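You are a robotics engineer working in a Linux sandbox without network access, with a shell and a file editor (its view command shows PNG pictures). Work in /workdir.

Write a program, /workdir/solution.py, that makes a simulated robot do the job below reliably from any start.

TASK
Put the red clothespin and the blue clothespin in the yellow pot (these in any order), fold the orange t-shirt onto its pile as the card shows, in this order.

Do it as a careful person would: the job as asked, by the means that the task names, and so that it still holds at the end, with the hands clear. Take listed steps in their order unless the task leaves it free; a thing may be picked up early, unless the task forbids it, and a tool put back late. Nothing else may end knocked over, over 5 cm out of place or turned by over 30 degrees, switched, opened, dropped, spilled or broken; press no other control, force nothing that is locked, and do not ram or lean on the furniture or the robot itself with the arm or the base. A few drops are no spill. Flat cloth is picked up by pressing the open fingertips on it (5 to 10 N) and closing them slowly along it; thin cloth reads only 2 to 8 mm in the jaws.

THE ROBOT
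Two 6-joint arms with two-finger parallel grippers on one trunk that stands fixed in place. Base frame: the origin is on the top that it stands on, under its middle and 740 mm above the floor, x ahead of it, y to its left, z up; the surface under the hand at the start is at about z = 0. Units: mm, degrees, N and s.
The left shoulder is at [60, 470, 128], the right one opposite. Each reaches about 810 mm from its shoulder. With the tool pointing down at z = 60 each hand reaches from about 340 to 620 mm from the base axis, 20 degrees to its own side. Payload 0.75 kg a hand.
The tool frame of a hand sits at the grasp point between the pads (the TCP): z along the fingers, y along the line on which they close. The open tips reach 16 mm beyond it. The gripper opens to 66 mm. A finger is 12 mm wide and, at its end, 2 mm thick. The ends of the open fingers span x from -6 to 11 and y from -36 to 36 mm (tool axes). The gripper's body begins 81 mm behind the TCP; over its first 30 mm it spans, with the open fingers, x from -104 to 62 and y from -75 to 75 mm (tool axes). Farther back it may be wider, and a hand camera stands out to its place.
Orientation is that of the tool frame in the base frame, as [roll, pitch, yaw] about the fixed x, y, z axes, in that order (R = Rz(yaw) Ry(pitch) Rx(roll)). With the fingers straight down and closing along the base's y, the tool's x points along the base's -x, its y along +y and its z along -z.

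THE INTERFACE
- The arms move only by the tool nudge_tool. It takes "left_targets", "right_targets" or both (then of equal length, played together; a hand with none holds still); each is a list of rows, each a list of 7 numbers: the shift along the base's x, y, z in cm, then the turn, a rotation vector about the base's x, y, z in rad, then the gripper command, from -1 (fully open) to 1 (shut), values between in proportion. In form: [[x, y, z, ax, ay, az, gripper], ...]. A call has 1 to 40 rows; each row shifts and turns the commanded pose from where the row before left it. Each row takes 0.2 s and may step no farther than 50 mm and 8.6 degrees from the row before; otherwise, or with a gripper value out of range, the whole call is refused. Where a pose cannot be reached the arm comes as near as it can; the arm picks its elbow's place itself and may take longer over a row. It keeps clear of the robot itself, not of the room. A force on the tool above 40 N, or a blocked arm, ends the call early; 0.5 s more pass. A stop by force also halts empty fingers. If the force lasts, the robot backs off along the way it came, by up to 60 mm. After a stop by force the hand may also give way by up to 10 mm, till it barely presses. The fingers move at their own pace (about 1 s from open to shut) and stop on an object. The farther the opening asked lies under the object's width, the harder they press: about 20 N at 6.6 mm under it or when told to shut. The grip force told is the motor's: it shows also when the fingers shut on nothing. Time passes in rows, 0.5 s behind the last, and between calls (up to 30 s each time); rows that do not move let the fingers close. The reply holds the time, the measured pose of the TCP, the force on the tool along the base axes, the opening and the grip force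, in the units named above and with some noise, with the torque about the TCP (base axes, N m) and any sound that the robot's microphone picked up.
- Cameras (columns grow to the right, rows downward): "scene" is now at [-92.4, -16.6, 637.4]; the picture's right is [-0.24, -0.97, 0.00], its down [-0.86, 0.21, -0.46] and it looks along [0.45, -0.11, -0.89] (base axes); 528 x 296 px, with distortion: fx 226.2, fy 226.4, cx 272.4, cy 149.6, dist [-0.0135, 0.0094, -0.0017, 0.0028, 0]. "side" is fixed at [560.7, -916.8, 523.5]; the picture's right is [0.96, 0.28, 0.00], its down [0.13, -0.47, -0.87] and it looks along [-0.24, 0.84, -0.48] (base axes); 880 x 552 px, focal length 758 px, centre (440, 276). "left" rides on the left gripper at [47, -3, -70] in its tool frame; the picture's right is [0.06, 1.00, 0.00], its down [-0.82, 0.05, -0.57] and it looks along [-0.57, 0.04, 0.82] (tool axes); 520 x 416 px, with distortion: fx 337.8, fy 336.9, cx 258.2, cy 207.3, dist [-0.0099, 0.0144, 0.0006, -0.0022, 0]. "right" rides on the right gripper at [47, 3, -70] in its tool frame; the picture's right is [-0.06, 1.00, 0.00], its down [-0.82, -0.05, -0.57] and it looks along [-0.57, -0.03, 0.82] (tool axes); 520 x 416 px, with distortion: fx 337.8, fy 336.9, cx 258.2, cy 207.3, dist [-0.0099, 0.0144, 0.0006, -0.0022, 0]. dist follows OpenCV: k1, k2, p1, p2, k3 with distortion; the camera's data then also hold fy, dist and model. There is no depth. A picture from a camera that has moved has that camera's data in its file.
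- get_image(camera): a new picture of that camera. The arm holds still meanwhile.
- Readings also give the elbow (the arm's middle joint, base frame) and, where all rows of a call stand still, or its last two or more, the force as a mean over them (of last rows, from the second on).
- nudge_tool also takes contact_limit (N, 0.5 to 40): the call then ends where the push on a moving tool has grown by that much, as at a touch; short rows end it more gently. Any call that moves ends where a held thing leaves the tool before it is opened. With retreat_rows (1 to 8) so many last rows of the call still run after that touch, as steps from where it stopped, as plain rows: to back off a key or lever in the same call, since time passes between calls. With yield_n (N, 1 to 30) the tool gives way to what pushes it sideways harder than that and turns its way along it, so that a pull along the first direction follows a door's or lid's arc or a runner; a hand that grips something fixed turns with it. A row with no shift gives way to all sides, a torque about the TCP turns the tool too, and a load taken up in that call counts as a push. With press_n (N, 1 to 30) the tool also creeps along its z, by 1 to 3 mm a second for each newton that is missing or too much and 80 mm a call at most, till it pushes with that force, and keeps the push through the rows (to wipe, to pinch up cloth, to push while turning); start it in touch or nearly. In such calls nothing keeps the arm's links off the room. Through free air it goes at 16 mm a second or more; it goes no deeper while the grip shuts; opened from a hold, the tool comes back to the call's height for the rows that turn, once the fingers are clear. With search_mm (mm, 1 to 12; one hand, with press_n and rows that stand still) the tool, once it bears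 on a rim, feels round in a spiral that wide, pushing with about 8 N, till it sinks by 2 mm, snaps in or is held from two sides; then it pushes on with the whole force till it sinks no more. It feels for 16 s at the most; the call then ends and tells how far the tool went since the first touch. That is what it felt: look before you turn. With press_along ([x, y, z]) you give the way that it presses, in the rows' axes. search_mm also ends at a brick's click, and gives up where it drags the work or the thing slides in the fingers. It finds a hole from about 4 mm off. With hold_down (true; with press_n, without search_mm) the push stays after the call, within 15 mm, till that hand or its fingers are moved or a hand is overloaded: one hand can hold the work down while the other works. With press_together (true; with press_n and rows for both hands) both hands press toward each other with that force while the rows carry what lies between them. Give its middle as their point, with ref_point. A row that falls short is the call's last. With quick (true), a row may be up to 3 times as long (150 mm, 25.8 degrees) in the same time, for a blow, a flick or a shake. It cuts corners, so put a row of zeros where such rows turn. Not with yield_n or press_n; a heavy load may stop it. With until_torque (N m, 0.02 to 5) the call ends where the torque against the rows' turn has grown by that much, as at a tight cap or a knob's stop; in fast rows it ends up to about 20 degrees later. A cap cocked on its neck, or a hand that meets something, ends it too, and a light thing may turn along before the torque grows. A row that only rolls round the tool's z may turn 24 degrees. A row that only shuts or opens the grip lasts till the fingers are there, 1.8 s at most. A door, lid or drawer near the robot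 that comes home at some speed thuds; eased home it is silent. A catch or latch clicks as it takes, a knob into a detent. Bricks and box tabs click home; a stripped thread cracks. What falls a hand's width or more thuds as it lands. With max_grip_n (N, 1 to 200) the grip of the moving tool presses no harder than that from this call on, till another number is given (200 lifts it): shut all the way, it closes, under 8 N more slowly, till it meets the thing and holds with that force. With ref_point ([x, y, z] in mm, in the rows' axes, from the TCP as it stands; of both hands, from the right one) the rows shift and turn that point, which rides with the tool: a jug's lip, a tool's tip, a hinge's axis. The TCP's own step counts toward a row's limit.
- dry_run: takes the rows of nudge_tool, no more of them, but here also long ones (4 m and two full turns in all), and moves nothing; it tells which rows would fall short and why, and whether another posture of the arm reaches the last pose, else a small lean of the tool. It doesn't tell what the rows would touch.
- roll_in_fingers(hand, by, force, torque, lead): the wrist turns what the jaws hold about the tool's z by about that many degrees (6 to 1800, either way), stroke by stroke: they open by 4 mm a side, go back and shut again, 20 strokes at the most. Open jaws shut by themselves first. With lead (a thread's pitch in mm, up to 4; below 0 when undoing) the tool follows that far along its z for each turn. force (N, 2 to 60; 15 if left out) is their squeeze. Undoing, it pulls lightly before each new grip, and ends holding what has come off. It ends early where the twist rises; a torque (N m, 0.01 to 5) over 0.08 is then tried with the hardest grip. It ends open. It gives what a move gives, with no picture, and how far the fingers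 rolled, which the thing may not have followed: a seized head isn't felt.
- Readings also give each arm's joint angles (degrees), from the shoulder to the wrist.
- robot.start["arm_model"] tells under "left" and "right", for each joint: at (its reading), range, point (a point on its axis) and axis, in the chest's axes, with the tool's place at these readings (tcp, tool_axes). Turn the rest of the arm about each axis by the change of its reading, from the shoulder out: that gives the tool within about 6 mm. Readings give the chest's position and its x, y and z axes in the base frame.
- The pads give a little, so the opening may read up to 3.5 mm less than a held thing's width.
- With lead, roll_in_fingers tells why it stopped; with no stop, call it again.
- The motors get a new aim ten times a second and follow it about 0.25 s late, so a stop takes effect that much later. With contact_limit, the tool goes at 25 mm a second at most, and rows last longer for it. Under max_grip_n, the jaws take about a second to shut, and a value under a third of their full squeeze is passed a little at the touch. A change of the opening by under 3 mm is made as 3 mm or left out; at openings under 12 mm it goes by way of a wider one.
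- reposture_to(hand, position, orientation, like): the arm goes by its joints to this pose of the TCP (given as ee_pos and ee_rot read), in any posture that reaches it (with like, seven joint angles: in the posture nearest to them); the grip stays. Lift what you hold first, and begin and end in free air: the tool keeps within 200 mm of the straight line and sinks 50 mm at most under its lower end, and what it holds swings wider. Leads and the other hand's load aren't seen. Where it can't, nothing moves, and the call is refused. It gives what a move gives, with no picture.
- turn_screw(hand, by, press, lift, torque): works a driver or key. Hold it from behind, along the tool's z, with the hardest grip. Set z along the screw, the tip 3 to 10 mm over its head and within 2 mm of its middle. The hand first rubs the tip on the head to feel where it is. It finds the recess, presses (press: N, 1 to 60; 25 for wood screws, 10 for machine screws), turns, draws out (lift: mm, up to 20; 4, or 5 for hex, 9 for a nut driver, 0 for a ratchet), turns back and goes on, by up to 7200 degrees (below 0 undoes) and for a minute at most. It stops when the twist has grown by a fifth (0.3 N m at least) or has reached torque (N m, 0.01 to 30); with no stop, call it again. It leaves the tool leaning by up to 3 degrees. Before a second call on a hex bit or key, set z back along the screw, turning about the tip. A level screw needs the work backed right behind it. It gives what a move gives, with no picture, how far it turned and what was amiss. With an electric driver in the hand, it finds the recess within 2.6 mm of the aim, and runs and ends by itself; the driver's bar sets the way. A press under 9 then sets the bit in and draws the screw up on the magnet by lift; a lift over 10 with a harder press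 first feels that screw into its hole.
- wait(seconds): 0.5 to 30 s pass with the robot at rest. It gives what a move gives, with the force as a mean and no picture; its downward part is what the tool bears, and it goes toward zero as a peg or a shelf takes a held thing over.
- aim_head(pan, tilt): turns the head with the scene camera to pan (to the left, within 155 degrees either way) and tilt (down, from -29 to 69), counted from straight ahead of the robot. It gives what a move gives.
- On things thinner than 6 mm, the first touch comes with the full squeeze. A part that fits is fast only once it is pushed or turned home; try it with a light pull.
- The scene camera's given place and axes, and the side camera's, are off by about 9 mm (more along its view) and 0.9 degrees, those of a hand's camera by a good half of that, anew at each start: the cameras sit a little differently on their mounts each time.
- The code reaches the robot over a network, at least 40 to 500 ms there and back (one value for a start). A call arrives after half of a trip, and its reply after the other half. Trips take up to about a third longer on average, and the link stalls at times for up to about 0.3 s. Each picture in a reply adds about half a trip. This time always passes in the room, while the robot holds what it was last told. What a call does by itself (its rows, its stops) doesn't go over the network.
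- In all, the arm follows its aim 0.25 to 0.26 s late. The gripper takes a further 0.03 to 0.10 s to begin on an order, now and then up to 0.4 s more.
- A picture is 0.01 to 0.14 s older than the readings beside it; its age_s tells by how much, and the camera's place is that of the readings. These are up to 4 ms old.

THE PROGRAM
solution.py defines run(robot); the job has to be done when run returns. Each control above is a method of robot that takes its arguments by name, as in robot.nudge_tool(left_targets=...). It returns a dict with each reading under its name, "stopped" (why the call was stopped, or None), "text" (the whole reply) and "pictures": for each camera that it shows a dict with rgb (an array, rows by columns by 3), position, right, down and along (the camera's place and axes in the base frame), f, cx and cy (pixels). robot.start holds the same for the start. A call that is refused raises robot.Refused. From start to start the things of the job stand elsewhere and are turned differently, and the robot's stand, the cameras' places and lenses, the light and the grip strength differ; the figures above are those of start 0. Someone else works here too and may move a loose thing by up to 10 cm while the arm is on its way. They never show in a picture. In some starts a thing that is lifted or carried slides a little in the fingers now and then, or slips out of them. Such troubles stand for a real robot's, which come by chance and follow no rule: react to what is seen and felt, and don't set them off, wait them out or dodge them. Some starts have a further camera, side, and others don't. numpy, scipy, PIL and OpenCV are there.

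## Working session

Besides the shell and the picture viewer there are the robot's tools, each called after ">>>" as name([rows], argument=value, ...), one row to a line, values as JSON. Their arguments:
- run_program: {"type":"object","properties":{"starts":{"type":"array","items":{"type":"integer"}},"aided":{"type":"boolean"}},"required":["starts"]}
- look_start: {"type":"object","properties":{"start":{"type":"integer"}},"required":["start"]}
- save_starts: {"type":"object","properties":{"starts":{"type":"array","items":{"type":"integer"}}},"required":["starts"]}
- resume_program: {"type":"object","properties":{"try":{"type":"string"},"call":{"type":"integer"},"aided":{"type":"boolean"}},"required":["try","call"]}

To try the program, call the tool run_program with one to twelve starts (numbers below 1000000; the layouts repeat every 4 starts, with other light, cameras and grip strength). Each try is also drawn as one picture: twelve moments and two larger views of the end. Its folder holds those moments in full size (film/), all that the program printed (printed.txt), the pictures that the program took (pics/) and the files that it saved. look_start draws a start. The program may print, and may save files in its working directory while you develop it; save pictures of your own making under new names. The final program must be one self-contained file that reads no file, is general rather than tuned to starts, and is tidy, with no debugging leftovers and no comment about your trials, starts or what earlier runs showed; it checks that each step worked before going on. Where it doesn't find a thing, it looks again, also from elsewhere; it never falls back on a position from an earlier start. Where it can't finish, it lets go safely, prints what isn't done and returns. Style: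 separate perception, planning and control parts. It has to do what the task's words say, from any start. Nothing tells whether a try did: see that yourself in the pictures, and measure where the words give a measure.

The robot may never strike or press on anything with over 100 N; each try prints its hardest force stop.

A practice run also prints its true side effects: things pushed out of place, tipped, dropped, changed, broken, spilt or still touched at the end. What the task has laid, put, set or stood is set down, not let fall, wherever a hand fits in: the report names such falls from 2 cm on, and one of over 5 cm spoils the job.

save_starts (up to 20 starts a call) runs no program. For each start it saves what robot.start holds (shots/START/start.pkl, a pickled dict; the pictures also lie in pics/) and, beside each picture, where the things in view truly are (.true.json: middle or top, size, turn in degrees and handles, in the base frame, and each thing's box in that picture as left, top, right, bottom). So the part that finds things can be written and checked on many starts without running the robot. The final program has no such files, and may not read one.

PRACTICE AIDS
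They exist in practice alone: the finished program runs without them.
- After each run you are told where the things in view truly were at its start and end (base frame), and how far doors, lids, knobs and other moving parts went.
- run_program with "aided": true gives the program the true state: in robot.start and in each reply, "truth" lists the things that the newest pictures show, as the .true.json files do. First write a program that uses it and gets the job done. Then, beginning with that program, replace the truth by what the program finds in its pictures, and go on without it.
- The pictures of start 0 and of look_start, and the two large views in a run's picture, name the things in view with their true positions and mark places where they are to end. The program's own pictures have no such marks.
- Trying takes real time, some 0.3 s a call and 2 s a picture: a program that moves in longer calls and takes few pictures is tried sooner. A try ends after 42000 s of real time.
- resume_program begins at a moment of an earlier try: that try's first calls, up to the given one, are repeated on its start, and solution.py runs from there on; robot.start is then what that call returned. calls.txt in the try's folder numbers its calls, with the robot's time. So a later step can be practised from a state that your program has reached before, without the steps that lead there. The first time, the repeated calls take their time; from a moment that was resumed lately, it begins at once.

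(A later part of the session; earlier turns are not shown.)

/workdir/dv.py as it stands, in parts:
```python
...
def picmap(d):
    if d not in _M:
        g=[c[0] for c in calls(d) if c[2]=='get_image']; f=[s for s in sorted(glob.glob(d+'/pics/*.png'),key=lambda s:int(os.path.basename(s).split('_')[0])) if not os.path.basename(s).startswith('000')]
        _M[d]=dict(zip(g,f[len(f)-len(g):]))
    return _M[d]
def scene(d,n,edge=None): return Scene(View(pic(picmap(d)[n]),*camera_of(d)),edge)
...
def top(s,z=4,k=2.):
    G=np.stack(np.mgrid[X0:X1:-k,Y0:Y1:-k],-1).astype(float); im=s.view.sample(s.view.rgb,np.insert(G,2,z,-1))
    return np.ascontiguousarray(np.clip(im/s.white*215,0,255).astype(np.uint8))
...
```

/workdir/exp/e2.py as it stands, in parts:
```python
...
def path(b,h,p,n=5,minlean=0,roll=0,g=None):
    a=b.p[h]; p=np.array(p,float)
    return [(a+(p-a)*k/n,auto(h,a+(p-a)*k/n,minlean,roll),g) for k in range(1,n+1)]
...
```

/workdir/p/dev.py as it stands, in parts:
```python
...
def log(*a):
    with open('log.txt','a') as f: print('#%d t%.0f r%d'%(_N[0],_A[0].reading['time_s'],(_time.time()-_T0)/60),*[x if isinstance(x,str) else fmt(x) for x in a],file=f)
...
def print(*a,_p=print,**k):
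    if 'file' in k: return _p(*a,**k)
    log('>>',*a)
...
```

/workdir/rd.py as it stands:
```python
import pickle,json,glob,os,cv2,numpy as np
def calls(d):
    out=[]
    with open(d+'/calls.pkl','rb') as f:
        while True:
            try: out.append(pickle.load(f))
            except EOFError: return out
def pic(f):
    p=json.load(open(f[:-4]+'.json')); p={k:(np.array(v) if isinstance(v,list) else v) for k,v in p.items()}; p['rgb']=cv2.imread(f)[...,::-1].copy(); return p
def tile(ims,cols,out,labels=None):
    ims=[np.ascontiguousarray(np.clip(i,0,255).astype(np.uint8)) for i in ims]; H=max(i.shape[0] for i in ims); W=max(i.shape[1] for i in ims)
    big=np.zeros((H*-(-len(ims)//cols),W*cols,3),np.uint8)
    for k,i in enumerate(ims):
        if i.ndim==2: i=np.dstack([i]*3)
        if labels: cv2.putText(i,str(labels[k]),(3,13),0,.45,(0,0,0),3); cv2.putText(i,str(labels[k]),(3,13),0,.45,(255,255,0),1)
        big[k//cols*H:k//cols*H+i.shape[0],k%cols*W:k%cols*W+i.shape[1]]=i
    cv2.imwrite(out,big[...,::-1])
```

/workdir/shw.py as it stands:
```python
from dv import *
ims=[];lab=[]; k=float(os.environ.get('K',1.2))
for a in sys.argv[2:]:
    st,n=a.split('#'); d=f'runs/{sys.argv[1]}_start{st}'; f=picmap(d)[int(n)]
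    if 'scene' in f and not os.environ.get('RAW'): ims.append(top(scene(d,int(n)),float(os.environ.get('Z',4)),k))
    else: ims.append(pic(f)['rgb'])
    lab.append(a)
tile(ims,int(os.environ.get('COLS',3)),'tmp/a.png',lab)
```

>>> run_program(starts=[24,25,26,27,28,29,30,31,32,33,34,35], aided=true)

```text
start 24: the program ran to its end; ended at 280 s after 192 calls; force stops 0; side effects: none; picture: runs/022_start24/film.png
truly, at the start (base frame, mm): red clothespin middle [393.0, -392.0, 9.0], turned 75.0 degrees; yellow pot top [259.0, -334.0, 4.0], turned 101.0 degrees; blue clothespin middle [389.0, -338.0, 9.0], turned 91.0 degrees; orange t-shirt middle [283.0, -14.0, 33.0], its own corners (two of the hem, then the upper outer ends) [[362.0, -7.0, 1.0], [290.0, -19.0, 1.0], [232.0, 85.0, 1.0], [337.0, -90.0, 1.0]], the middle of its top edge [197.0, 9.0, 5.0], 20% lying open; pot middle [259.0, -334.0, 20.0], turned 101.0 degrees; folded green t-shirt middle [298.0, 400.0, 31.0], turned 88.0 degrees; folded blue t-shirt middle [288.0, 399.0, 10.0], turned 85.0 degrees; folding card middle [-160.0, 5.0, 133.0], turned 91.0 degrees
truly, at the end (base frame, mm): red clothespin middle [266.0, -356.0, 13.0], turned 100.0 degrees; yellow pot top [259.0, -334.0, 4.0], turned 101.0 degrees; blue clothespin middle [261.0, -326.0, 13.0], turned 101.0 degrees; orange t-shirt middle [288.0, 403.0, 54.0], its own corners (two of the hem, then the upper outer ends) [[208.0, 317.0, 38.0], [202.0, 482.0, 43.0], [212.0, 453.0, 54.0], [235.0, 407.0, 66.0]], the middle of its top edge [193.0, 359.0, 23.0], 30% lying open; folded green t-shirt middle [309.0, 413.0, 31.0], turned 102.0 degrees; pot middle [259.0, -334.0, 20.0], turned 101.0 degrees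; folded blue t-shirt middle [297.0, 401.0, 10.0], turned 99.0 degrees
truly, parts that move: green mailer left inner wall turns from 90 (shut) to 0 (open) degrees: 0 at the start, 0 to 0 on the way, 0 at the end; green mailer left front ear turns from 90 (shut) to 0 (open) degrees: -0 at the start, -0 to -0 on the way, -0 at the end; green mailer left outer wall turns from 90 (shut) to 0 (open) degrees: -0 at the start, -0 to -0 on the way, -0 at the end; green mailer right outer wall turns from 90 (shut) to 0 (open) degrees: -0 at the start, -0 to -0 on the way, -0 at the end; green mailer front wall turns from 90 (shut) to 0 (open) degrees: 0 at the start, 0 to 0 on the way, 0 at the end; green mailer right front ear turns from 90 (shut) to 0 (open) degrees: -0 at the start, -0 to -0 on the way, -0 at the end

start 25: the program ran to its end; ended at 373 s after 229 calls; force stops 0; side effects: none; picture: runs/022_start25/film.png
truly, at the start (base frame, mm): red clothespin middle [408.0, -382.0, 9.0], turned 75.0 degrees; yellow pot top [251.0, -377.0, 4.0], turned 71.0 degrees; blue clothespin middle [385.0, -325.0, 9.0], turned 90.0 degrees; orange t-shirt middle [284.0, -12.0, 34.0], its own corners (two of the hem, then the upper outer ends) [[278.0, -53.0, 1.0], [258.0, -3.0, 2.0], [277.0, 103.0, 1.0], [343.0, -49.0, 1.0]], the middle of its top edge [276.0, 24.0, 44.0], 18% lying open; folded green t-shirt middle [318.0, 414.0, 31.0], turned 73.0 degrees; folded blue t-shirt middle [308.0, 412.0, 10.0], turned 70.0 degrees; pot middle [251.0, -377.0, 20.0], turned 71.0 degrees
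truly, at the end (base frame, mm): red clothespin middle [253.0, -403.0, 13.0], turned 57.0 degrees; yellow pot top [253.0, -378.0, 4.0], turned 71.0 degrees; blue clothespin middle [264.0, -367.0, 13.0], turned 73.0 degrees; orange t-shirt middle [321.0, 417.0, 57.0], its own corners (two of the hem, then the upper outer ends) [[220.0, 384.0, 43.0], [274.0, 491.0, 44.0], [269.0, 499.0, 58.0], [274.0, 434.0, 70.0]], the middle of its top edge [204.0, 427.0, 34.0], 28% lying open; pot middle [253.0, -378.0, 20.0], turned 71.0 degrees; folded green t-shirt middle [326.0, 421.0, 31.0], turned 74.0 degrees; folded blue t-shirt middle [315.0, 421.0, 10.0], turned 74.0 degrees

start 26: the program ran to its end; ended at 390 s after 254 calls; force stops 0; side effects: none; picture: runs/022_start26/film.png
truly, at the start (base frame, mm): red clothespin middle [404.0, -373.0, 9.0], turned 99.0 degrees; yellow pot top [251.0, -357.0, 4.0], turned 81.0 degrees; blue clothespin middle [386.0, -312.0, 9.0], turned 82.0 degrees; orange t-shirt middle [287.0, 14.0, 33.0], its own corners (two of the hem, then the upper outer ends) [[208.0, 7.0, 1.0], [280.0, 19.0, 1.0], [338.0, -85.0, 1.0], [233.0, 90.0, 1.0]], the middle of its top edge [373.0, -9.0, 5.0], 20% lying open; folded green t-shirt middle [369.0, 414.0, 31.0], turned 82.0 degrees; folded blue t-shirt middle [359.0, 417.0, 10.0], turned 79.0 degrees; pot middle [251.0, -357.0, 20.0], turned 81.0 degrees
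truly, at the end (base frame, mm): red clothespin middle [261.0, -374.0, 13.0], turned 86.0 degrees; yellow pot top [252.0, -357.0, 4.0], turned 81.0 degrees; blue clothespin middle [265.0, -342.0, 13.0], turned 88.0 degrees; orange t-shirt middle [332.0, 420.0, 56.0], its own corners (two of the hem, then the upper outer ends) [[227.0, 418.0, 4.0], [287.0, 462.0, 43.0], [310.0, 510.0, 57.0], [270.0, 402.0, 72.0]], the middle of its top edge [246.0, 439.0, 38.0], 26% lying open; pot middle [252.0, -357.0, 20.0], turned 81.0 degrees; folded green t-shirt middle [362.0, 416.0, 31.0], turned 80.0 degrees; folded blue t-shirt middle [352.0, 423.0, 10.0], turned 79.0 degrees

start 27: the program ran to its end; ended at 321 s after 197 calls; force stops 0; side effects: child tee is still touched; picture: runs/022_start27/film.png
truly, at the start (base frame, mm): red clothespin middle [345.0, -358.0, 9.0], turned 103.0 degrees; yellow pot top [180.0, -294.0, 4.0], turned 83.0 degrees; blue clothespin middle [332.0, -272.0, 9.0], turned 76.0 degrees; orange t-shirt middle [236.0, 61.0, 34.0], its own corners (two of the hem, then the upper outer ends) [[242.0, 103.0, 1.0], [262.0, 53.0, 2.0], [243.0, -53.0, 1.0], [177.0, 99.0, 1.0]], the middle of its top edge [244.0, 26.0, 44.0], 18% lying open; pot middle [180.0, -294.0, 20.0], turned 83.0 degrees
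truly, at the end (base frame, mm): red clothespin middle [180.0, -309.0, 13.0], turned 87.0 degrees; yellow pot top [180.0, -294.0, 4.0], turned 83.0 degrees; blue clothespin middle [180.0, -276.0, 13.0], turned 86.0 degrees; orange t-shirt middle [251.0, -46.0, 61.0], its own corners (two of the hem, then the upper outer ends) [[366.0, -55.0, 9.0], [390.0, 63.0, 1.0], [304.0, 117.0, 6.0], [146.0, -194.0, 216.0]], the middle of its top edge [268.0, -107.0, 93.0], 32% lying open; pot middle [180.0, -294.0, 20.0], turned 83.0 degrees; folded blue t-shirt middle [324.0, 448.0, 10.0], turned 90.0 degrees; folded green t-shirt middle [334.0, 453.0, 31.0], turned 93.0 degrees; green mailer left front ear middle [237.0, 131.0, -373.0], turned to -0.0 degrees (shut 90.0, open 0.0); folding card middle [-196.0, 42.0, 133.0], turned 97.0 degrees
truly, parts that move: green mailer left front ear turns from 90 (shut) to 0 (open) degrees: -0 at the start, -0 to -0 on the way, -0 at the end; green mailer left inner wall turns from 90 (shut) to 0 (open) degrees: 0 at the start, 0 to 0 on the way, 0 at the end; green mailer left wall top turns from 90 (shut) to 0 (open) degrees: 0 at the start, 0 to 0 on the way, 0 at the end; green mailer left outer wall turns from 90 (shut) to 0 (open) degrees: -0 at the start, -0 to -0 on the way, -0 at the end; green mailer front wall turns from 90 (shut) to 0 (open) degrees: 0 at the start, 0 to 0 on the way, 0 at the end

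start 28: the program ran to its end; ended at 399 s after 264 calls; force stops 1, the hardest at 40 N; side effects: none; picture: runs/022_start28/film.png
truly, at the start (base frame, mm): red clothespin middle [393.0, -392.0, 9.0], turned 75.0 degrees; yellow pot top [259.0, -334.0, 4.0], turned 101.0 degrees; blue clothespin middle [389.0, -338.0, 9.0], turned 91.0 degrees; orange t-shirt middle [283.0, -14.0, 33.0], its own corners (two of the hem, then the upper outer ends) [[362.0, -7.0, 1.0], [290.0, -19.0, 1.0], [232.0, 85.0, 1.0], [337.0, -90.0, 1.0]], the middle of its top edge [197.0, 9.0, 5.0], 20% lying open; pot middle [259.0, -334.0, 20.0], turned 101.0 degrees; folded green t-shirt middle [298.0, 400.0, 31.0], turned 88.0 degrees; folded blue t-shirt middle [288.0, 399.0, 10.0], turned 85.0 degrees; folding card middle [-160.0, 5.0, 133.0], turned 91.0 degrees
truly, at the end (base frame, mm): red clothespin middle [272.0, -351.0, 13.0], turned 99.0 degrees; yellow pot top [259.0, -334.0, 4.0], turned 101.0 degrees; blue clothespin middle [266.0, -320.0, 13.0], turned 97.0 degrees; orange t-shirt middle [293.0, 408.0, 56.0], its own corners (two of the hem, then the upper outer ends) [[188.0, 353.0, 40.0], [238.0, 501.0, 43.0], [243.0, 503.0, 64.0], [230.0, 396.0, 61.0]], the middle of its top edge [185.0, 411.0, 30.0], 27% lying open; folded green t-shirt middle [312.0, 404.0, 31.0], turned 86.0 degrees; pot middle [259.0, -334.0, 20.0], turned 101.0 degrees; folded blue t-shirt middle [302.0, 405.0, 10.0], turned 85.0 degrees

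start 29: the program ran to its end; ended at 393 s after 246 calls; force stops 0; side effects: none; picture: runs/022_start29/film.png
truly, at the start (base frame, mm): red clothespin middle [408.0, -382.0, 9.0], turned 75.0 degrees; yellow pot top [251.0, -377.0, 4.0], turned 71.0 degrees; blue clothespin middle [385.0, -325.0, 9.0], turned 90.0 degrees; orange t-shirt middle [284.0, -12.0, 34.0], its own corners (two of the hem, then the upper outer ends) [[278.0, -53.0, 1.0], [258.0, -3.0, 2.0], [277.0, 103.0, 1.0], [343.0, -49.0, 1.0]], the middle of its top edge [276.0, 24.0, 44.0], 18% lying open; folded green t-shirt middle [318.0, 414.0, 31.0], turned 73.0 degrees; folded blue t-shirt middle [308.0, 412.0, 10.0], turned 70.0 degrees; pot middle [251.0, -377.0, 20.0], turned 71.0 degrees
truly, at the end (base frame, mm): red clothespin middle [248.0, -396.0, 13.0], turned 69.0 degrees; yellow pot top [251.0, -377.0, 4.0], turned 71.0 degrees; blue clothespin middle [260.0, -365.0, 13.0], turned 69.0 degrees; orange t-shirt middle [356.0, 396.0, 58.0], its own corners (two of the hem, then the upper outer ends) [[243.0, 390.0, 43.0], [348.0, 474.0, 52.0], [351.0, 484.0, 59.0], [280.0, 422.0, 55.0]], the middle of its top edge [272.0, 484.0, 37.0], 28% lying open; pot middle [251.0, -377.0, 20.0], turned 71.0 degrees; folded green t-shirt middle [356.0, 393.0, 31.0], turned 53.0 degrees; folded blue t-shirt middle [347.0, 391.0, 10.0], turned 53.0 degrees
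truly, parts that move: green mailer left front ear turns from 90 (shut) to 0 (open) degrees: -0 at the start, -0 to -0 on the way, -0 at the end; green mailer front wall turns from 90 (shut) to 0 (open) degrees: 0 at the start, 0 to 0 on the way, 0 at the end; green mailer right front ear turns from 90 (shut) to 0 (open) degrees: -0 at the start, -0 to -0 on the way, -0 at the end

start 30: the program ran to its end; ended at 404 s after 238 calls; force stops 0; side effects: child tee is still touched; picture: runs/022_start30/film.png
truly, at the start (base frame, mm): red clothespin middle [405.0, -373.0, 9.0], turned 99.0 degrees; yellow pot top [251.0, -357.0, 4.0], turned 81.0 degrees; blue clothespin middle [386.0, -312.0, 9.0], turned 82.0 degrees; orange t-shirt middle [287.0, 14.0, 33.0], its own corners (two of the hem, then the upper outer ends) [[208.0, 7.0, 1.0], [280.0, 19.0, 1.0], [338.0, -85.0, 1.0], [233.0, 90.0, 1.0]], the middle of its top edge [373.0, -9.0, 5.0], 20% lying open; folded green t-shirt middle [369.0, 414.0, 31.0], turned 82.0 degrees; folded blue t-shirt middle [359.0, 417.0, 10.0], turned 79.0 degrees; pot middle [251.0, -357.0, 20.0], turned 81.0 degrees; cartridge tray middle [215.0, -400.0, -183.0], turned 90.0 degrees
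truly, at the end (base frame, mm): red clothespin middle [270.0, -377.0, 31.0], turned 88.0 degrees; yellow pot top [253.0, -356.0, 4.0], turned 81.0 degrees; blue clothespin middle [270.0, -337.0, 30.0], turned 86.0 degrees; orange t-shirt middle [607.0, -14.0, 227.0], its own corners (two of the hem, then the upper outer ends) [[578.0, 194.0, 397.0], [599.0, 217.0, 98.0], [637.0, -90.0, -12.0], [618.0, -163.0, 393.0]], the middle of its top edge [584.0, -177.0, 201.0], 19% lying open
truly, parts that move: green mailer left front ear turns from 90 (shut) to 0 (open) degrees: -0 at the start, -0 to -0 on the way, -0 at the end; green mailer left inner wall turns from 90 (shut) to 0 (open) degrees: 0 at the start, 0 to 0 on the way, 0 at the end; green mailer left wall top turns from 90 (shut) to 0 (open) degrees: 0 at the start, 0 to 0 on the way, 0 at the end; green mailer left outer wall turns from 90 (shut) to 0 (open) degrees: -0 at the start, -0 to -0 on the way, -0 at the end; green mailer front wall turns from 90 (shut) to 0 (open) degrees: 0 at the start, 0 to 0 on the way, 0 at the end; green mailer right outer wall turns from 90 (shut) to 0 (open) degrees: -0 at the start, -0 to -0 on the way, -0 at the end; green mailer right wall top turns from 90 (shut) to 0 (open) degrees: 0 at the start, 0 to 0 on the way, 0 at the end; green mailer right inner wall turns from 90 (shut) to 0 (open) degrees: 0 at the start, 0 to 0 on the way, 0 at the end

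start 31: the program ran to its end; ended at 427 s after 256 calls; force stops 0; side effects: tee pile was pushed out of place; child tee is still touched; picture: runs/022_start31/film.png
truly, at the start (base frame, mm): red clothespin middle [345.0, -358.0, 9.0], turned 103.0 degrees; yellow pot top [180.0, -294.0, 4.0], turned 83.0 degrees; blue clothespin middle [332.0, -272.0, 9.0], turned 76.0 degrees; orange t-shirt middle [236.0, 61.0, 34.0], its own corners (two of the hem, then the upper outer ends) [[242.0, 103.0, 1.0], [262.0, 53.0, 2.0], [243.0, -53.0, 1.0], [177.0, 99.0, 1.0]], the middle of its top edge [244.0, 26.0, 44.0], 18% lying open; pot middle [180.0, -294.0, 20.0], turned 83.0 degrees
truly, at the end (base frame, mm): red clothespin middle [181.0, -307.0, 13.0], turned 84.0 degrees; yellow pot top [180.0, -294.0, 4.0], turned 83.0 degrees; blue clothespin middle [182.0, -276.0, 13.0], turned 86.0 degrees; orange t-shirt middle [352.0, 184.0, 57.0], its own corners (two of the hem, then the upper outer ends) [[279.0, 119.0, 46.0], [265.0, 258.0, 46.0], [279.0, 207.0, 51.0], [299.0, 166.0, 73.0]], the middle of its top edge [251.0, 143.0, 33.0], 27% lying open; folded green t-shirt middle [365.0, 183.0, 31.0], turned 101.0 degrees; folded blue t-shirt middle [356.0, 171.0, 10.0], turned 100.0 degrees
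truly, parts that move: green mailer left front ear turns from 90 (shut) to 0 (open) degrees: -0 at the start, -0 to -0 on the way, -0 at the end; green mailer left inner wall turns from 90 (shut) to 0 (open) degrees: 0 at the start, 0 to 0 on the way, 0 at the end; green mailer left wall top turns from 90 (shut) to 0 (open) degrees: 0 at the start, 0 to 0 on the way, 0 at the end; green mailer left outer wall turns from 90 (shut) to 0 (open) degrees: -0 at the start, -0 to -0 on the way, -0 at the end; green mailer front wall turns from 90 (shut) to 0 (open) degrees: 0 at the start, 0 to 0 on the way, 0 at the end; green mailer right outer wall turns from 90 (shut) to 0 (open) degrees: -0 at the start, -0 to -0 on the way, -0 at the end; green mailer right wall top turns from 90 (shut) to 0 (open) degrees: 0 at the start, 0 to 0 on the way, 0 at the end; green mailer right front ear turns from 90 (shut) to 0 (open) degrees: -0 at the start, -0 to -0 on the way, -0 at the end

start 32: the program ran to its end; ended at 422 s after 254 calls; force stops 0; side effects: child tee is still touched; picture: runs/022_start32/film.png
truly, at the start (base frame, mm): red clothespin middle [393.0, -392.0, 9.0], turned 75.0 degrees; yellow pot top [259.0, -334.0, 4.0], turned 101.0 degrees; blue clothespin middle [389.0, -339.0, 9.0], turned 91.0 degrees; orange t-shirt middle [283.0, -14.0, 33.0], its own corners (two of the hem, then the upper outer ends) [[362.0, -7.0, 1.0], [290.0, -19.0, 1.0], [232.0, 85.0, 1.0], [337.0, -90.0, 1.0]], the middle of its top edge [197.0, 9.0, 5.0], 20% lying open; folded green t-shirt middle [298.0, 400.0, 31.0], turned 88.0 degrees; folded blue t-shirt middle [288.0, 399.0, 10.0], turned 85.0 degrees; pot middle [259.0, -334.0, 20.0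], turned 101.0 degrees
truly, at the end (base frame, mm): red clothespin middle [271.0, -356.0, 13.0], turned 98.0 degrees; yellow pot top [259.0, -334.0, 4.0], turned 101.0 degrees; blue clothespin middle [267.0, -323.0, 13.0], turned 98.0 degrees; orange t-shirt middle [257.0, 75.0, 54.0], its own corners (two of the hem, then the upper outer ends) [[189.0, 99.0, 121.0], [155.0, 168.0, 200.0], [328.0, 102.0, 1.0], [340.0, -91.0, 1.0]], the middle of its top edge [331.0, -33.0, 10.0], 25% lying open; pot middle [259.0, -334.0, 20.0], turned 101.0 degrees; folded green t-shirt middle [295.0, 416.0, 31.0], turned 89.0 degrees; folded blue t-shirt middle [285.0, 415.0, 10.0], turned 87.0 degrees; folding card middle [-160.0, 5.0, 133.0], turned 91.0 degrees
truly, parts that move: green mailer left outer wall turns from 90 (shut) to 0 (open) degrees: -0 at the start, -0 to -0 on the way, -0 at the end; green mailer right outer wall turns from 90 (shut) to 0 (open) degrees: -0 at the start, -0 to -0 on the way, -0 at the end; green mailer front wall turns from 90 (shut) to 0 (open) degrees: 0 at the start, 0 to 0 on the way, 0 at the end; green mailer right front ear turns from 90 (shut) to 0 (open) degrees: -0 at the start, -0 to -0 on the way, -0 at the end; green mailer right inner wall turns from 90 (shut) to 0 (open) degrees: 0 at the start, 0 to 0 on the way, 0 at the end

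start 33: the program ran to its end; ended at 399 s after 273 calls; force stops 0; side effects: child tee is still touched; picture: runs/022_start33/film.png
truly, at the start (base frame, mm): red clothespin middle [408.0, -382.0, 9.0], turned 75.0 degrees; yellow pot top [251.0, -377.0, 4.0], turned 71.0 degrees; blue clothespin middle [385.0, -325.0, 9.0], turned 90.0 degrees; orange t-shirt middle [284.0, -12.0, 34.0], its own corners (two of the hem, then the upper outer ends) [[278.0, -53.0, 1.0], [258.0, -3.0, 2.0], [277.0, 103.0, 1.0], [343.0, -49.0, 1.0]], the middle of its top edge [276.0, 24.0, 44.0], 18% lying open; folded green t-shirt middle [318.0, 414.0, 31.0], turned 73.0 degrees; folded blue t-shirt middle [308.0, 412.0, 10.0], turned 70.0 degrees; pot middle [251.0, -377.0, 20.0], turned 71.0 degrees
truly, at the end (base frame, mm): red clothespin middle [246.0, -395.0, 13.0], turned 69.0 degrees; yellow pot top [251.0, -377.0, 4.0], turned 71.0 degrees; blue clothespin middle [258.0, -367.0, 13.0], turned 70.0 degrees; orange t-shirt middle [234.0, 53.0, 61.0], its own corners (two of the hem, then the upper outer ends) [[172.0, 201.0, 271.0], [199.0, 94.0, 34.0], [305.0, -135.0, 8.0], [172.0, 151.0, 6.0]], the middle of its top edge [254.0, 32.0, 2.0], 23% lying open; pot middle [251.0, -377.0, 20.0], turned 71.0 degrees; folded green t-shirt middle [318.0, 414.0, 31.0], turned 73.0 degrees; folded blue t-shirt middle [308.0, 412.0, 10.0], turned 70.0 degrees; folding card middle [-159.0, -24.0, 133.0], turned 90.0 degrees

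start 34: the program ran to its end; ended at 414 s after 257 calls; force stops 0; side effects: child tee is still touched; picture: runs/022_start34/film.png
truly, at the start (base frame, mm): red clothespin middle [404.0, -373.0, 9.0], turned 99.0 degrees; yellow pot top [251.0, -357.0, 4.0], turned 81.0 degrees; blue clothespin middle [386.0, -312.0, 9.0], turned 82.0 degrees; orange t-shirt middle [287.0, 14.0, 33.0], its own corners (two of the hem, then the upper outer ends) [[208.0, 7.0, 1.0], [280.0, 19.0, 1.0], [338.0, -85.0, 1.0], [233.0, 90.0, 1.0]], the middle of its top edge [373.0, -9.0, 5.0], 20% lying open; folded green t-shirt middle [369.0, 414.0, 31.0], turned 82.0 degrees; folded blue t-shirt middle [359.0, 417.0, 10.0], turned 79.0 degrees; pot middle [251.0, -357.0, 20.0], turned 81.0 degrees
truly, at the end (base frame, mm): red clothespin middle [255.0, -377.0, 13.0], turned 86.0 degrees; yellow pot top [251.0, -357.0, 4.0], turned 81.0 degrees; blue clothespin middle [263.0, -343.0, 13.0], turned 88.0 degrees; orange t-shirt middle [228.0, 105.0, 65.0], its own corners (two of the hem, then the upper outer ends) [[209.0, 217.0, 2.0], [162.0, 186.0, 285.0], [183.0, 207.0, 1.0], [408.0, -61.0, 5.0]], the middle of its top edge [265.0, 34.0, 2.0], 27% lying open; pot middle [251.0, -357.0, 20.0], turned 81.0 degrees; folded green t-shirt middle [369.0, 414.0, 31.0], turned 82.0 degrees; folding card middle [-160.0, 28.0, 133.0], turned 91.0 degrees; folded blue t-shirt middle [359.0, 417.0, 10.0], turned 79.0 degrees; drawer tub middle [275.0, -180.0, -357.0], turned 90.0 degrees; green mailer left front ear middle [287.0, 81.0, -373.0], turned to -0.0 degrees (shut 90.0, open 0.0); green mailer left inner wall middle [205.0, 8.0, -373.0], turned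 to 0.0 degrees (shut 90.0, open 0.0)
truly, parts that move: green mailer left inner wall turns from 90 (shut) to 0 (open) degrees: 0 at the start, 0 to 0 on the way, 0 at the end; green mailer left front ear turns from 90 (shut) to 0 (open) degrees: -0 at the start, -0 to -0 on the way, -0 at the end; green mailer left wall top turns from 90 (shut) to 0 (open) degrees: 0 at the start, 0 to 0 on the way, 0 at the end; green mailer left outer wall turns from 90 (shut) to 0 (open) degrees: -0 at the start, -0 to -0 on the way, -0 at the end; green mailer front wall turns from 90 (shut) to 0 (open) degrees: 0 at the start, 0 to 0 on the way, 0 at the end; green mailer right outer wall turns from 90 (shut) to 0 (open) degrees: -0 at the start, -0 to -0 on the way, -0 at the end; green mailer right front ear turns from 90 (shut) to 0 (open) degrees: -0 at the start, -0 to -0 on the way, -0 at the end; green mailer right inner wall turns from 90 (shut) to 0 (open) degrees: 0 at the start, 0 to 0 on the way, 0 at the end

start 35: the program ran to its end; ended at 370 s after 256 calls; force stops 0; side effects: tee pile was pushed out of place; child tee is still touched; picture: runs/022_start35/film.png
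truly, at the start (base frame, mm): red clothespin middle [345.0, -358.0, 9.0], turned 103.0 degrees; yellow pot top [180.0, -294.0, 4.0], turned 83.0 degrees; blue clothespin middle [332.0, -272.0, 9.0], turned 76.0 degrees; orange t-shirt middle [236.0, 61.0, 34.0], its own corners (two of the hem, then the upper outer ends) [[242.0, 103.0, 1.0], [262.0, 53.0, 2.0], [243.0, -53.0, 1.0], [177.0, 99.0, 1.0]], the middle of its top edge [244.0, 26.0, 44.0], 18% lying open; folded green t-shirt middle [334.0, 453.0, 31.0], turned 93.0 degrees; folded blue t-shirt middle [324.0, 448.0, 10.0], turned 90.0 degrees; pot middle [180.0, -294.0, 20.0], turned 83.0 degrees; pink tank middle [200.0, 412.0, -156.0], turned 90.0 degrees; pink tank lid middle [207.0, 498.0, -174.0], turned 90.0 degrees
truly, at the end (base frame, mm): red clothespin middle [174.0, -308.0, 13.0], turned 84.0 degrees; yellow pot top [180.0, -294.0, 4.0], turned 83.0 degrees; blue clothespin middle [175.0, -277.0, 13.0], turned 85.0 degrees; orange t-shirt middle [287.0, 447.0, 56.0], its own corners (two of the hem, then the upper outer ends) [[281.0, 332.0, 38.0], [164.0, 434.0, 28.0], [217.0, 457.0, 59.0], [238.0, 399.0, 67.0]], the middle of its top edge [209.0, 367.0, 38.0], 26% lying open; folded green t-shirt middle [294.0, 458.0, 31.0], turned 132.0 degrees; folded blue t-shirt middle [288.0, 454.0, 10.0], turned 129.0 degrees; pot middle [180.0, -294.0, 20.0], turned 83.0 degrees
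truly, parts that move: green mailer left front ear turns from 90 (shut) to 0 (open) degrees: -0 at the start, -0 to -0 on the way, -0 at the end; green mailer left inner wall turns from 90 (shut) to 0 (open) degrees: 0 at the start, 0 to 0 on the way, 0 at the end; green mailer front wall turns from 90 (shut) to 0 (open) degrees: 0 at the start, 0 to 0 on the way, 0 at the end; green mailer left outer wall turns from 90 (shut) to 0 (open) degrees: -0 at the start, -0 to -0 on the way, -0 at the end; green mailer right front ear turns from 90 (shut) to 0 (open) degrees: -0 at the start, -0 to -0 on the way, -0 at the end; green mailer right outer wall turns from 90 (shut) to 0 (open) degrees: -0 at the start, -0 to -0 on the way, -0 at the end
```

```bash
cd /workdir; cat > lg.py <<'E'
import sys,re,glob
run=sys.argv[1]
for d in sorted(glob.glob(f'runs/{run}_start*'),key=lambda s:int(s.split('start')[1])):
    if sys.argv[2:] and d.split('start')[1] not in sys.argv[2:]: continue
    o=[]
    for l in open(d+'/log.txt'):
        w=l.split(); n=w[0][1:]; t=' '.join(w[3:])
        if t.startswith('camera'): o.append('cam'+w[-3]+'/'+w[-1])
        elif t.startswith('fit'): o.append('#%s F%s'%(n,w[4]))
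        elif t.startswith('hang'): o.append('H'+w[5]+w[4])
        elif t.startswith('pinch {'): o.append('P'+''.join(re.findall(r'([lr]):G',t)))
        elif t.startswith('pinched False'): o.append('MISS')
        elif t.startswith(('flat','print')): o.append(w[3]+w[4][0])
        elif t.startswith('wrinkles'): o.append('w'+w[4])
        elif t.startswith(('>>','!!')): o.append('['+t.replace('>> trouble: ','')[:50]+']')
        elif t.startswith('TIME'): o.append('TIME'+w[1]+w[2])
        elif t.startswith('strip'): o.append('S')
        elif t.startswith('push'): o.append('push')
        elif t.startswith(('misfit','on pile')): o.append('#'+n+' '+t.split(' T[')[0])
    print(d.split('_')[1],' '.join(o))
E
./py lg.py 022
```

```text
start24 cam6/3.4 #61 F-561 Hr188 Pl Hl520 Pr #91 F674 Plr #102 F583 flatF #105 F900 Plr #116 F668 flatT printF w5.4 #123 F906 S Plr S S S Plr #150 misfit box([298,-125] -85 204x218) (41 15) push Plr #172 misfit box([298,158] 10 231x213) (40 8) #172 on pile box([303,170] 5 212x173) beyond 42 push push push [>> Done.]
start25 cam6/1.7 #58 F-430 Hr266 Pl Hl514 Pr #86 F596 Pl Hl484 Pr #108 F915 Plr #119 F515 flatT printF w19.9 #122 F1006 Plr #133 F670 flatT printT #136 F980 Plr #147 F726 flatT printF w1.5 #154 F888 S Plr S S S Plr #181 misfit box([267,-140] -88 210x213) (35 13) push Plr #203 misfit box([251,172] -12 236x194) (25 5) #203 on pile box([256,177] -14 211x174) beyond 23 push push push push [>> Done.]
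start26 cam7/0.3 [the red clothespin is not seen in the po] #67 F-518 Hr318 Pl Hl470 Pr #96 F-165 Pl Hl526 Pr #119 F883 Plr #132 F507 flatF #135 F962 Plr #150 F672 flatT printF w6.3 #153 F991 Plr #164 F595 flatF #167 F991 Plr #178 F687 flatT printF w3.7 #185 F900 S Plr S S S Plr #212 misfit box([285,-127] -93 184x212) (35 12) push Plr #234 misfit box([299,156] -6 202x193) (23 29) #234 on pile box([321,159] -3 207x171) beyond 51 push push push [>> Done.]
start27 cam6/0.7 #61 F-590 Hr392 Pl Hl442 Pr #91 F2 Pl Hl520 Pr #114 F403 Pl Hl520 Pr #137 F370 Pl Hl520 Pr #160 F371 Pl Hl522 Pr #183 F552 Pr Hr482 Pl TIMEt320r90
start28 cam7/1.3 [the red clothespin is not seen in the po] [the red clothespin is not in sight] [the red clothespin is not in sight] [the red clothespin is not in sight] #108 F-582 Hr164 Pl Hl518 Pr #137 F667 Plr #148 F544 flatT printF w14.1 #151 F946 Plr #162 F641 flatT printT #165 F981 Plr #176 F770 flatT printF w2.9 #183 F908 S Plr S S S Plr #210 misfit box([274,-128] -89 205x202) (24 10) push Plr #232 misfit box([282,174] 5 235x188) (22 14) #232 on pile box([296,174] 3 213x176) beyond 30 push [!! stopped in row 9 (left hand): the force on the ] [stopped in row 9 (left hand): the force] push push push [>> Not done: the red clothespin is not in the pot]
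start29 cam6/0.6 #61 F-445 Hr274 Pl Hl490 Pr #91 F107 Pl Hl516 Pr #114 F584 Pr Hr510 Pl #145 F734 Plr #156 F319 flatF #159 F890 Plr #170 F643 flatT printF w3.7 #177 F896 S Plr S S S Plr #204 misfit box([242,-128] -90 213x191) (13 9) push Plr #226 misfit box([256,192] -20 232x183) (22 14) #226 on pile box([255,185] -16 210x172) beyond 28 push push push [>> Done.]
start30 cam7/1.8 #59 F-556 Hr328 Pl Hl474 Pr #92 F395 Pl Hl522 Pr #115 F885 Plr #128 F455 flatF #131 F777 Plr #142 F778 flatT printF w3.1 #149 F885 S Plr S S S [the far side did not fold in] #165 F209 Pl Hl478 Pr #192 F588 Pl Hl522 Pr #215 F869 Plr #228 F482 flatF #231 F961 Plr TIMEt404r121
start31 cam7/1.3 #61 F-555 Hr406 Pl Hl452 Pr #91 F340 Pl Hl522 Pr #114 F685 Pl Hl522 Pr #137 F995 Plr #148 F367 flatF #151 F789 Pl Hl522 Pr #173 F582 Plr #188 F492 flatF #191 F832 Plr #202 F710 flatT printF w4.0 #209 F909 S Plr S S S Plr #236 misfit box([267,-118] -91 213x201) (23 9) push Plr [!! None [('right', 'row 3 (row 3: joint 2 at its e] [a pose was out of reach] TIMEt427r125
start32 cam8/1.4 #61 F-575 Hr188 Pl Hl520 Pr #91 F855 Plr #102 F510 flatF #105 F944 Plr #116 F683 flatT printT #119 F1001 Plr #130 F671 flatT printF w2.8 #137 F909 S Plr S S S Plr #163 misfit box([275,-127] -92 202x209) (31 23) push Plr MISS [the fingers found no cloth] push push #203 F-299 Pl MISS [the fingers found no cloth] #224 F-261 Pl [!! stopped in row 4 (left hand): the held thing le] [stopped in row 4 (left hand): the held t] #239 F-291 Pl Hl474 Pr TIMEt422r120
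start33 cam6/0.7 #61 F-440 Hr298 Pl Hl422 Pr #93 F563 Pr Hr506 Pl #116 F390 Pl Hl522 Pr #138 F466 Pl Hl520 Pr #161 F558 Pr Hr524 Pl #184 F518 Plr #195 F230 flatF #198 F594 Pr Hr520 Pl #221 F626 Plr #232 F145 flatF #235 F429 Pl Hl520 Pr #260 F457 Pl Hl518 Pr TIMEt399r120
start34 cam6/0.4 #61 F-622 Hr314 Pl Hl508 Pr #90 F134 Pl Hl522 Pr #113 F782 Plr #126 F561 flatT printT #129 F871 Plr #140 F754 flatT printF w2.4 #147 F872 S Plr S S S Plr #175 misfit box([317,-115] -84 192x233) (56 15) [the hem did not fold up squarely] #178 F-276 Pl MISS [the fingers found no cloth] #200 F-244 Pl Hl424 Pr Hr518 Pl #245 F778 Pl Hl520 Pr TIMEt414r120
start35 cam7/0.6 #61 F-635 Hr386 Pl Hl520 Pr #90 F948 Plr #101 F476 flatT printT #104 F920 Plr #115 F630 flatT printT #118 F986 Plr #129 F675 flatT printF w2.5 #136 F882 S Plr S S S Plr #163 misfit box([261,-132] -94 200x205) (27 15) push Plr [!! None [('right', 'row 3 (row 3: joint 2 at its e] [a pose was out of reach] push push [!! None [('left ', "row 11 (row 11: the arm would ] [a pose was out of reach] [!! None [('left ', "row 10 (row 10: the arm would ] [a pose was out of reach] [!! None [('left ', "row 10 (row 10: the arm would ] [a pose was out of reach] #208 F-269 Pl MISS [the fingers found no cloth] [!! None [('left ', "row 11 (row 11: the arm would ] [a pose was out of reach] [!! None [('left ', "row 7 (row 7: the arm would me] [a pose was out of reach] [!! None [('left ', "row 7 (row 7: the arm would me] [a pose was out of reach] #240 F63 Pl MISS [the fingers found no cloth] TIMEt370r120
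```

```bash
cd /workdir
cat runs/022_start29/log.txt | sed -n '/#159/,$p' | cut -c1-260
K=1.25 COLS=4 ./py shw.py 022 29#170 29#177 29#187 29#194 2>&1 | tail -1; ./py - <<'E'
from dv import *
print({k:os.path.basename(v)[-9:-4] for k,v in picmap('runs/022_start29').items() if k>160})
E
```

```text
#159 t248 r64 fit 890 o[154,222] up-80 s1.006 mask120964 T[[276,244],[144,185],[122,-157],[437,-57],[212,-190]] open 0.79 top 36
#159 t248 r64 pinch {l:G([286,227] y-80 g44) r:G([391,-97] y79 g44)}
#163 t256 r66 pinched True l [288,226,3] e[0,0,0] L0 g2.4 | r [394,-96,1] e[0,0,0] L0 g2.1
#170 t266 r70 fit 643 o[241,196] up-91 s1.028 mask124256 T[[107,193],[382,193],[473,-139],[110,-166],[228,-225]] open 0.92 top 25
#170 t266 r70 flat True ([-140,15] [-160,349]) 1.0 1.0 1.0 1.0
#170 t266 r70 print False
#170 t266 r70 wrinkles 3.7
#173 t271 r72 let go l [211,180,17] e[-5,4,-6] L30 g2.1 | r [210,-163,16] e[-6,-3,-8] L30 g2.1
#177 t274 r72 fit 896 o[239,197] up-92 s1.013 mask109576 T[[201,201],[380,193],[469,-139],[190,-167],[225,-222]] open 0.75 top 28
#177 t274 r72 strip [[4,2,1,3,1],[69,70,74,116,151]] [239,197] -92 T[[201,201],[380,193],[469,-139],[190,-167],[225,-222]] open 0.75 top 28
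#177 t274 r72 pinch {l:G([375,175] y-92 g44) r:G([408,-165] y67 g44)}
#181 t287 r76 pinched True l [375,175,3] e[0,0,0] L0 g2.7 | r [407,-160,1] e[0,0,0] L0 g3.6
#184 t287 r76 strip [[16,15,15,17,17],[73,84,87,122,126]] [239,197] -92 T[[212,197],[376,189],[459,-156],[206,-171],[242,-226]] open 0.73 top 28
#187 t292 r78 let go l [302,180,14] e[3,3,-3] L29 g2.7 | r [261,-158,14] e[2,-8,-5] L29 g3.3
#191 t296 r79 strip [[2,-1,-2,-1,-5],[5,4,-3,-5,-8]] [253,197] -92 T[[213,195],[285,192],[300,-170],[203,-171],[238,-227]] open 0.51 top 36
#191 t296 r79 strip [[-1,0,-1,2,1],[2,3,-2,-1,-2]] [258,196] -94 T[[213,195],[285,192],[300,-170],[203,-171],[238,-227]] open 0.51 top 36
#191 t296 r79 pinch {l:G([182,179] y-93 g50) r:G([330,169] y86 g50)}
#195 t306 r81 pinched True l [184,175,4] e[0,0,0] L8 g4.2 | r [331,178,3] e[0,0,0] L42 g1.8
#200 t312 r85 let go l [160,-128,30] e[0,7,-14] L11 g4.2 | r [311,-140,29] e[-7,-4,-14] L9 g1.8
#204 t322 r89 misfit box([242,-128] -90 213x191) (13 9) T[[177,-118],[274,-134],[301,-172],[204,-178],[241,-231]] open 0.26 top 60
#206 t322 r89 pile box([327,417] -16 210x172) ([318,414,-17] [308,412,-20])
#211 t336 r90 push (left [338,508] [0,-1] [-32,-255])
#212 t336 r90 pile box([255,185] -16 210x172) ([249,185,-17] [239,184,-17])
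#213 t336 r91 pinch {l:G([306,-32] y-1 g54) r:G([182,-28] y-1 g54)}
#217 t345 r96 pinched True l [305,-33,16] e[0,0,0] L27 g7.2 | r [181,-27,14] e[0,0,0] L27 g5.1
#223 t355 r107 let go l [347,222,59] e[-8,1,-5] L45 g6.6 | r [315,102,52] e[-6,0,-12] L48 g4.2
#226 t360 r108 misfit box([256,192] -20 232x183) (22 14) T[[153,150],[231,260],[231,270],[180,191],[156,249]] open 0.28 top 83
#226 t360 r108 on pile box([255,185] -16 210x172) beyond 28
#228 t360 r108 pile box([261,191] -21 210x172) ([261,184,-21] [251,182,-21])
#233 t372 r109 push (right [236,104] [0,1] [19,66])
#234 t372 r109 pile box([293,267] -27 210x172) ([293,260,-27] [283,255,-27])
#239 t382 r111 push (left [273,176] [0,1] [33,150])
#240 t382 r111 pile box([368,417] -35 210x172) ([364,403,-35] [355,401,-35])
#245 t393 r112 push (left [443,474] [-1,-1] [-20,-15])
#246 t393 r112 pile box([361,407] -37 210x172) ([356,393,-37] [347,391,-37])
#246 t393 r112 >> Done.
KeyError: 187
{164: '_left', 165: 'right', 167: '_side', 169: '_side', 170: 'scene', 172: '_side', 176: 'scene', 177: '_side', 182: '_left', 183: 'right', 184: 'scene', 186: '_side', 190: 'scene', 191: '_side', 196: '_left', 197: 'right', 199: '_side', 203: 'scene', 204: '_side', 205: 'scene', 206: 'scene', 212: 'scene', 213: 'scene', 218: '_left', 219: 'right', 221: '_side', 223: '_side', 226: 'scene', 227: '_side', 228: 'scene', 234: 'scene', 240: 'scene', 246: 'scene'}
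```

```bash
cd /workdir && cat > seq.py <<'E'
# seq.py RUN starts..: top views of the last fold sequence (flat, near, pinched, far, hem, on pile)
from dv import *
run=sys.argv[1]; k=float(os.environ.get('K',1.6)); ims=[];lab=[]; sel=[int(c) for c in os.environ.get('SEL','012345')]
import dv
dv.X0,dv.X1,dv.Y0,dv.Y1=500,70,300,-270
for st in sys.argv[2:]:
    d=f'runs/{run}_start{st}'; L=open(d+'/log.txt').read().split('\n'); pm=picmap(d)
    n0=[int(l.split()[0][1:]) for l in L if ' strip ' in l]
    if not n0: continue
    n0=max(n for n in [int(l.split()[0][1:]) for l in L if ' wrinkles ' in l] if n<n0[-1]); ns=[n for n,f in pm.items() if n>=n0 and 'scene' in f]
    on=[int(l.split()[0][1:]) for l in L if ' on pile ' in l]; ns=(ns+[None]*5)[:5]+(on[-1:] or [None])
    for i in sel:
        n=ns[i]; ims.append(top(scene(d,n),(4,8,8,10,16,52)[i],k) if n else np.zeros((9,9,3),np.uint8)); lab.append(f'{st}#{n}')
tile(ims,int(os.environ.get('COLS',len(sel))),'tmp/a.png',lab)
E
K=1.75 ./py seq.py 022 24 25 26 28 29
```

```text
(no output)
```

View /workdir/tmp/a.png

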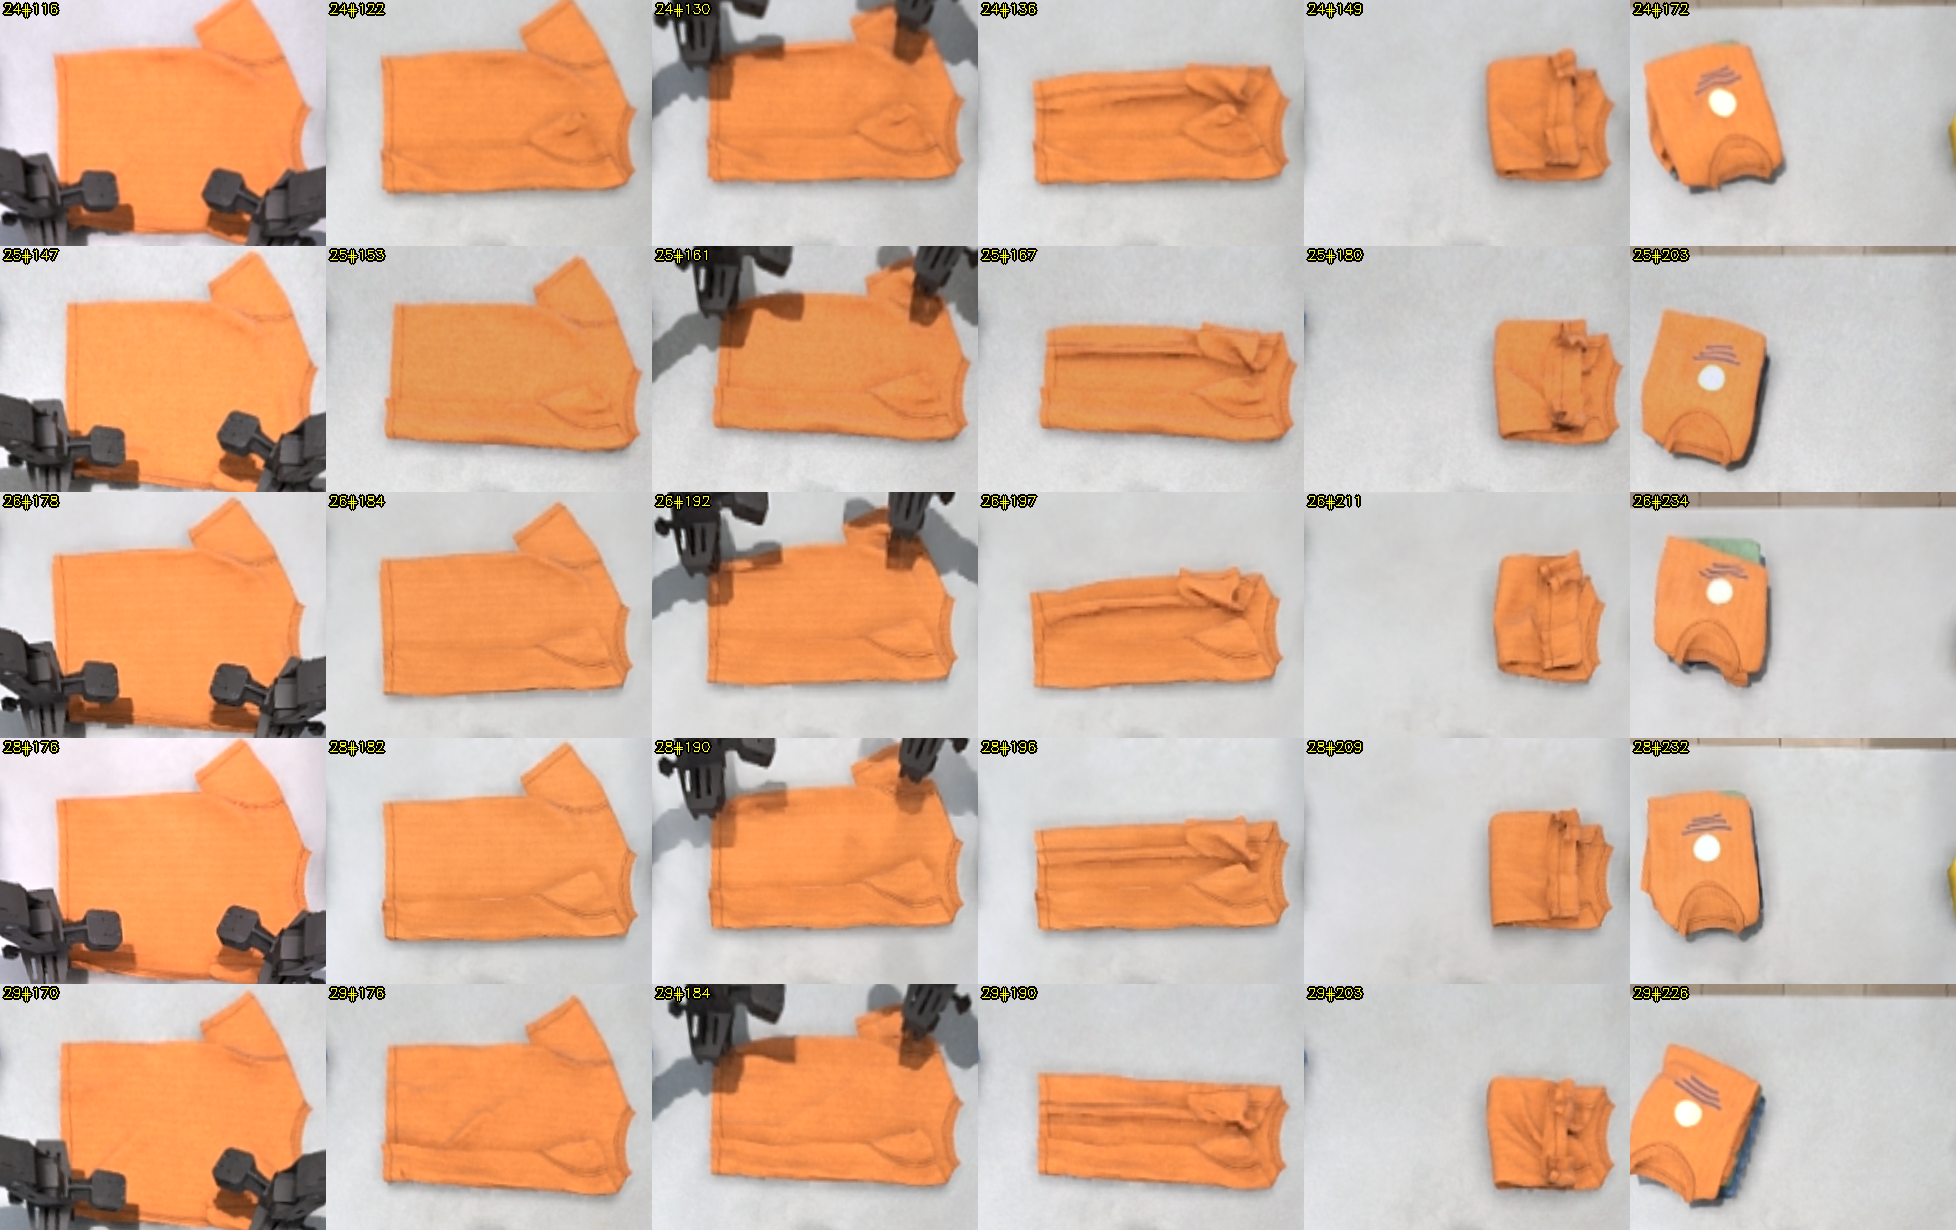

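```bash
cd /workdir && cat > sds.py <<'E'
# sds.py RUN st n0 n1 [cam]: side pictures between calls, cropped
from dv import *
run=sys.argv[1]; ims=[];lab=[]; cam=os.environ.get('CAM','side'); x0,y0,x1,y1=eval(os.environ.get('CROP','(150,60,700,420)')); z=float(os.environ.get('ZOOM',1))
for a in sys.argv[2:]:
    st,r=a.split('#'); n0,n1=map(int,(r+'-'+r).split('-')[:2]); d=f'runs/{run}_start{st}'
    for n,f in picmap(d).items():
        if n0<=n<=n1 and any(c in f for c in cam.split(',')):
            im=pic(f)['rgb']; im=im[y0:y1,x0:x1] if 'side' in f else im
            ims.append(cv2.resize(im,None,fx=z,fy=z,interpolation=cv2.INTER_CUBIC)); lab.append(f'{st}#{n}')
tile(ims,int(os.environ.get('COLS',3)),'tmp/a.png',lab)
E
for s in 24 25 26 27 28 29 30 31 32 33 34 35; do echo -n "$s:$(ls runs/022_start$s/pics | grep -c side) "; done; CROP="(130,40,560,340)" ZOOM=1.45 ./py sds.py 022 29#168-230
```

```text
24:34 25:44 26:48 27:32 28:38 29:46 30:46 31:54 32:32 33:52 34:40 35:36 
```

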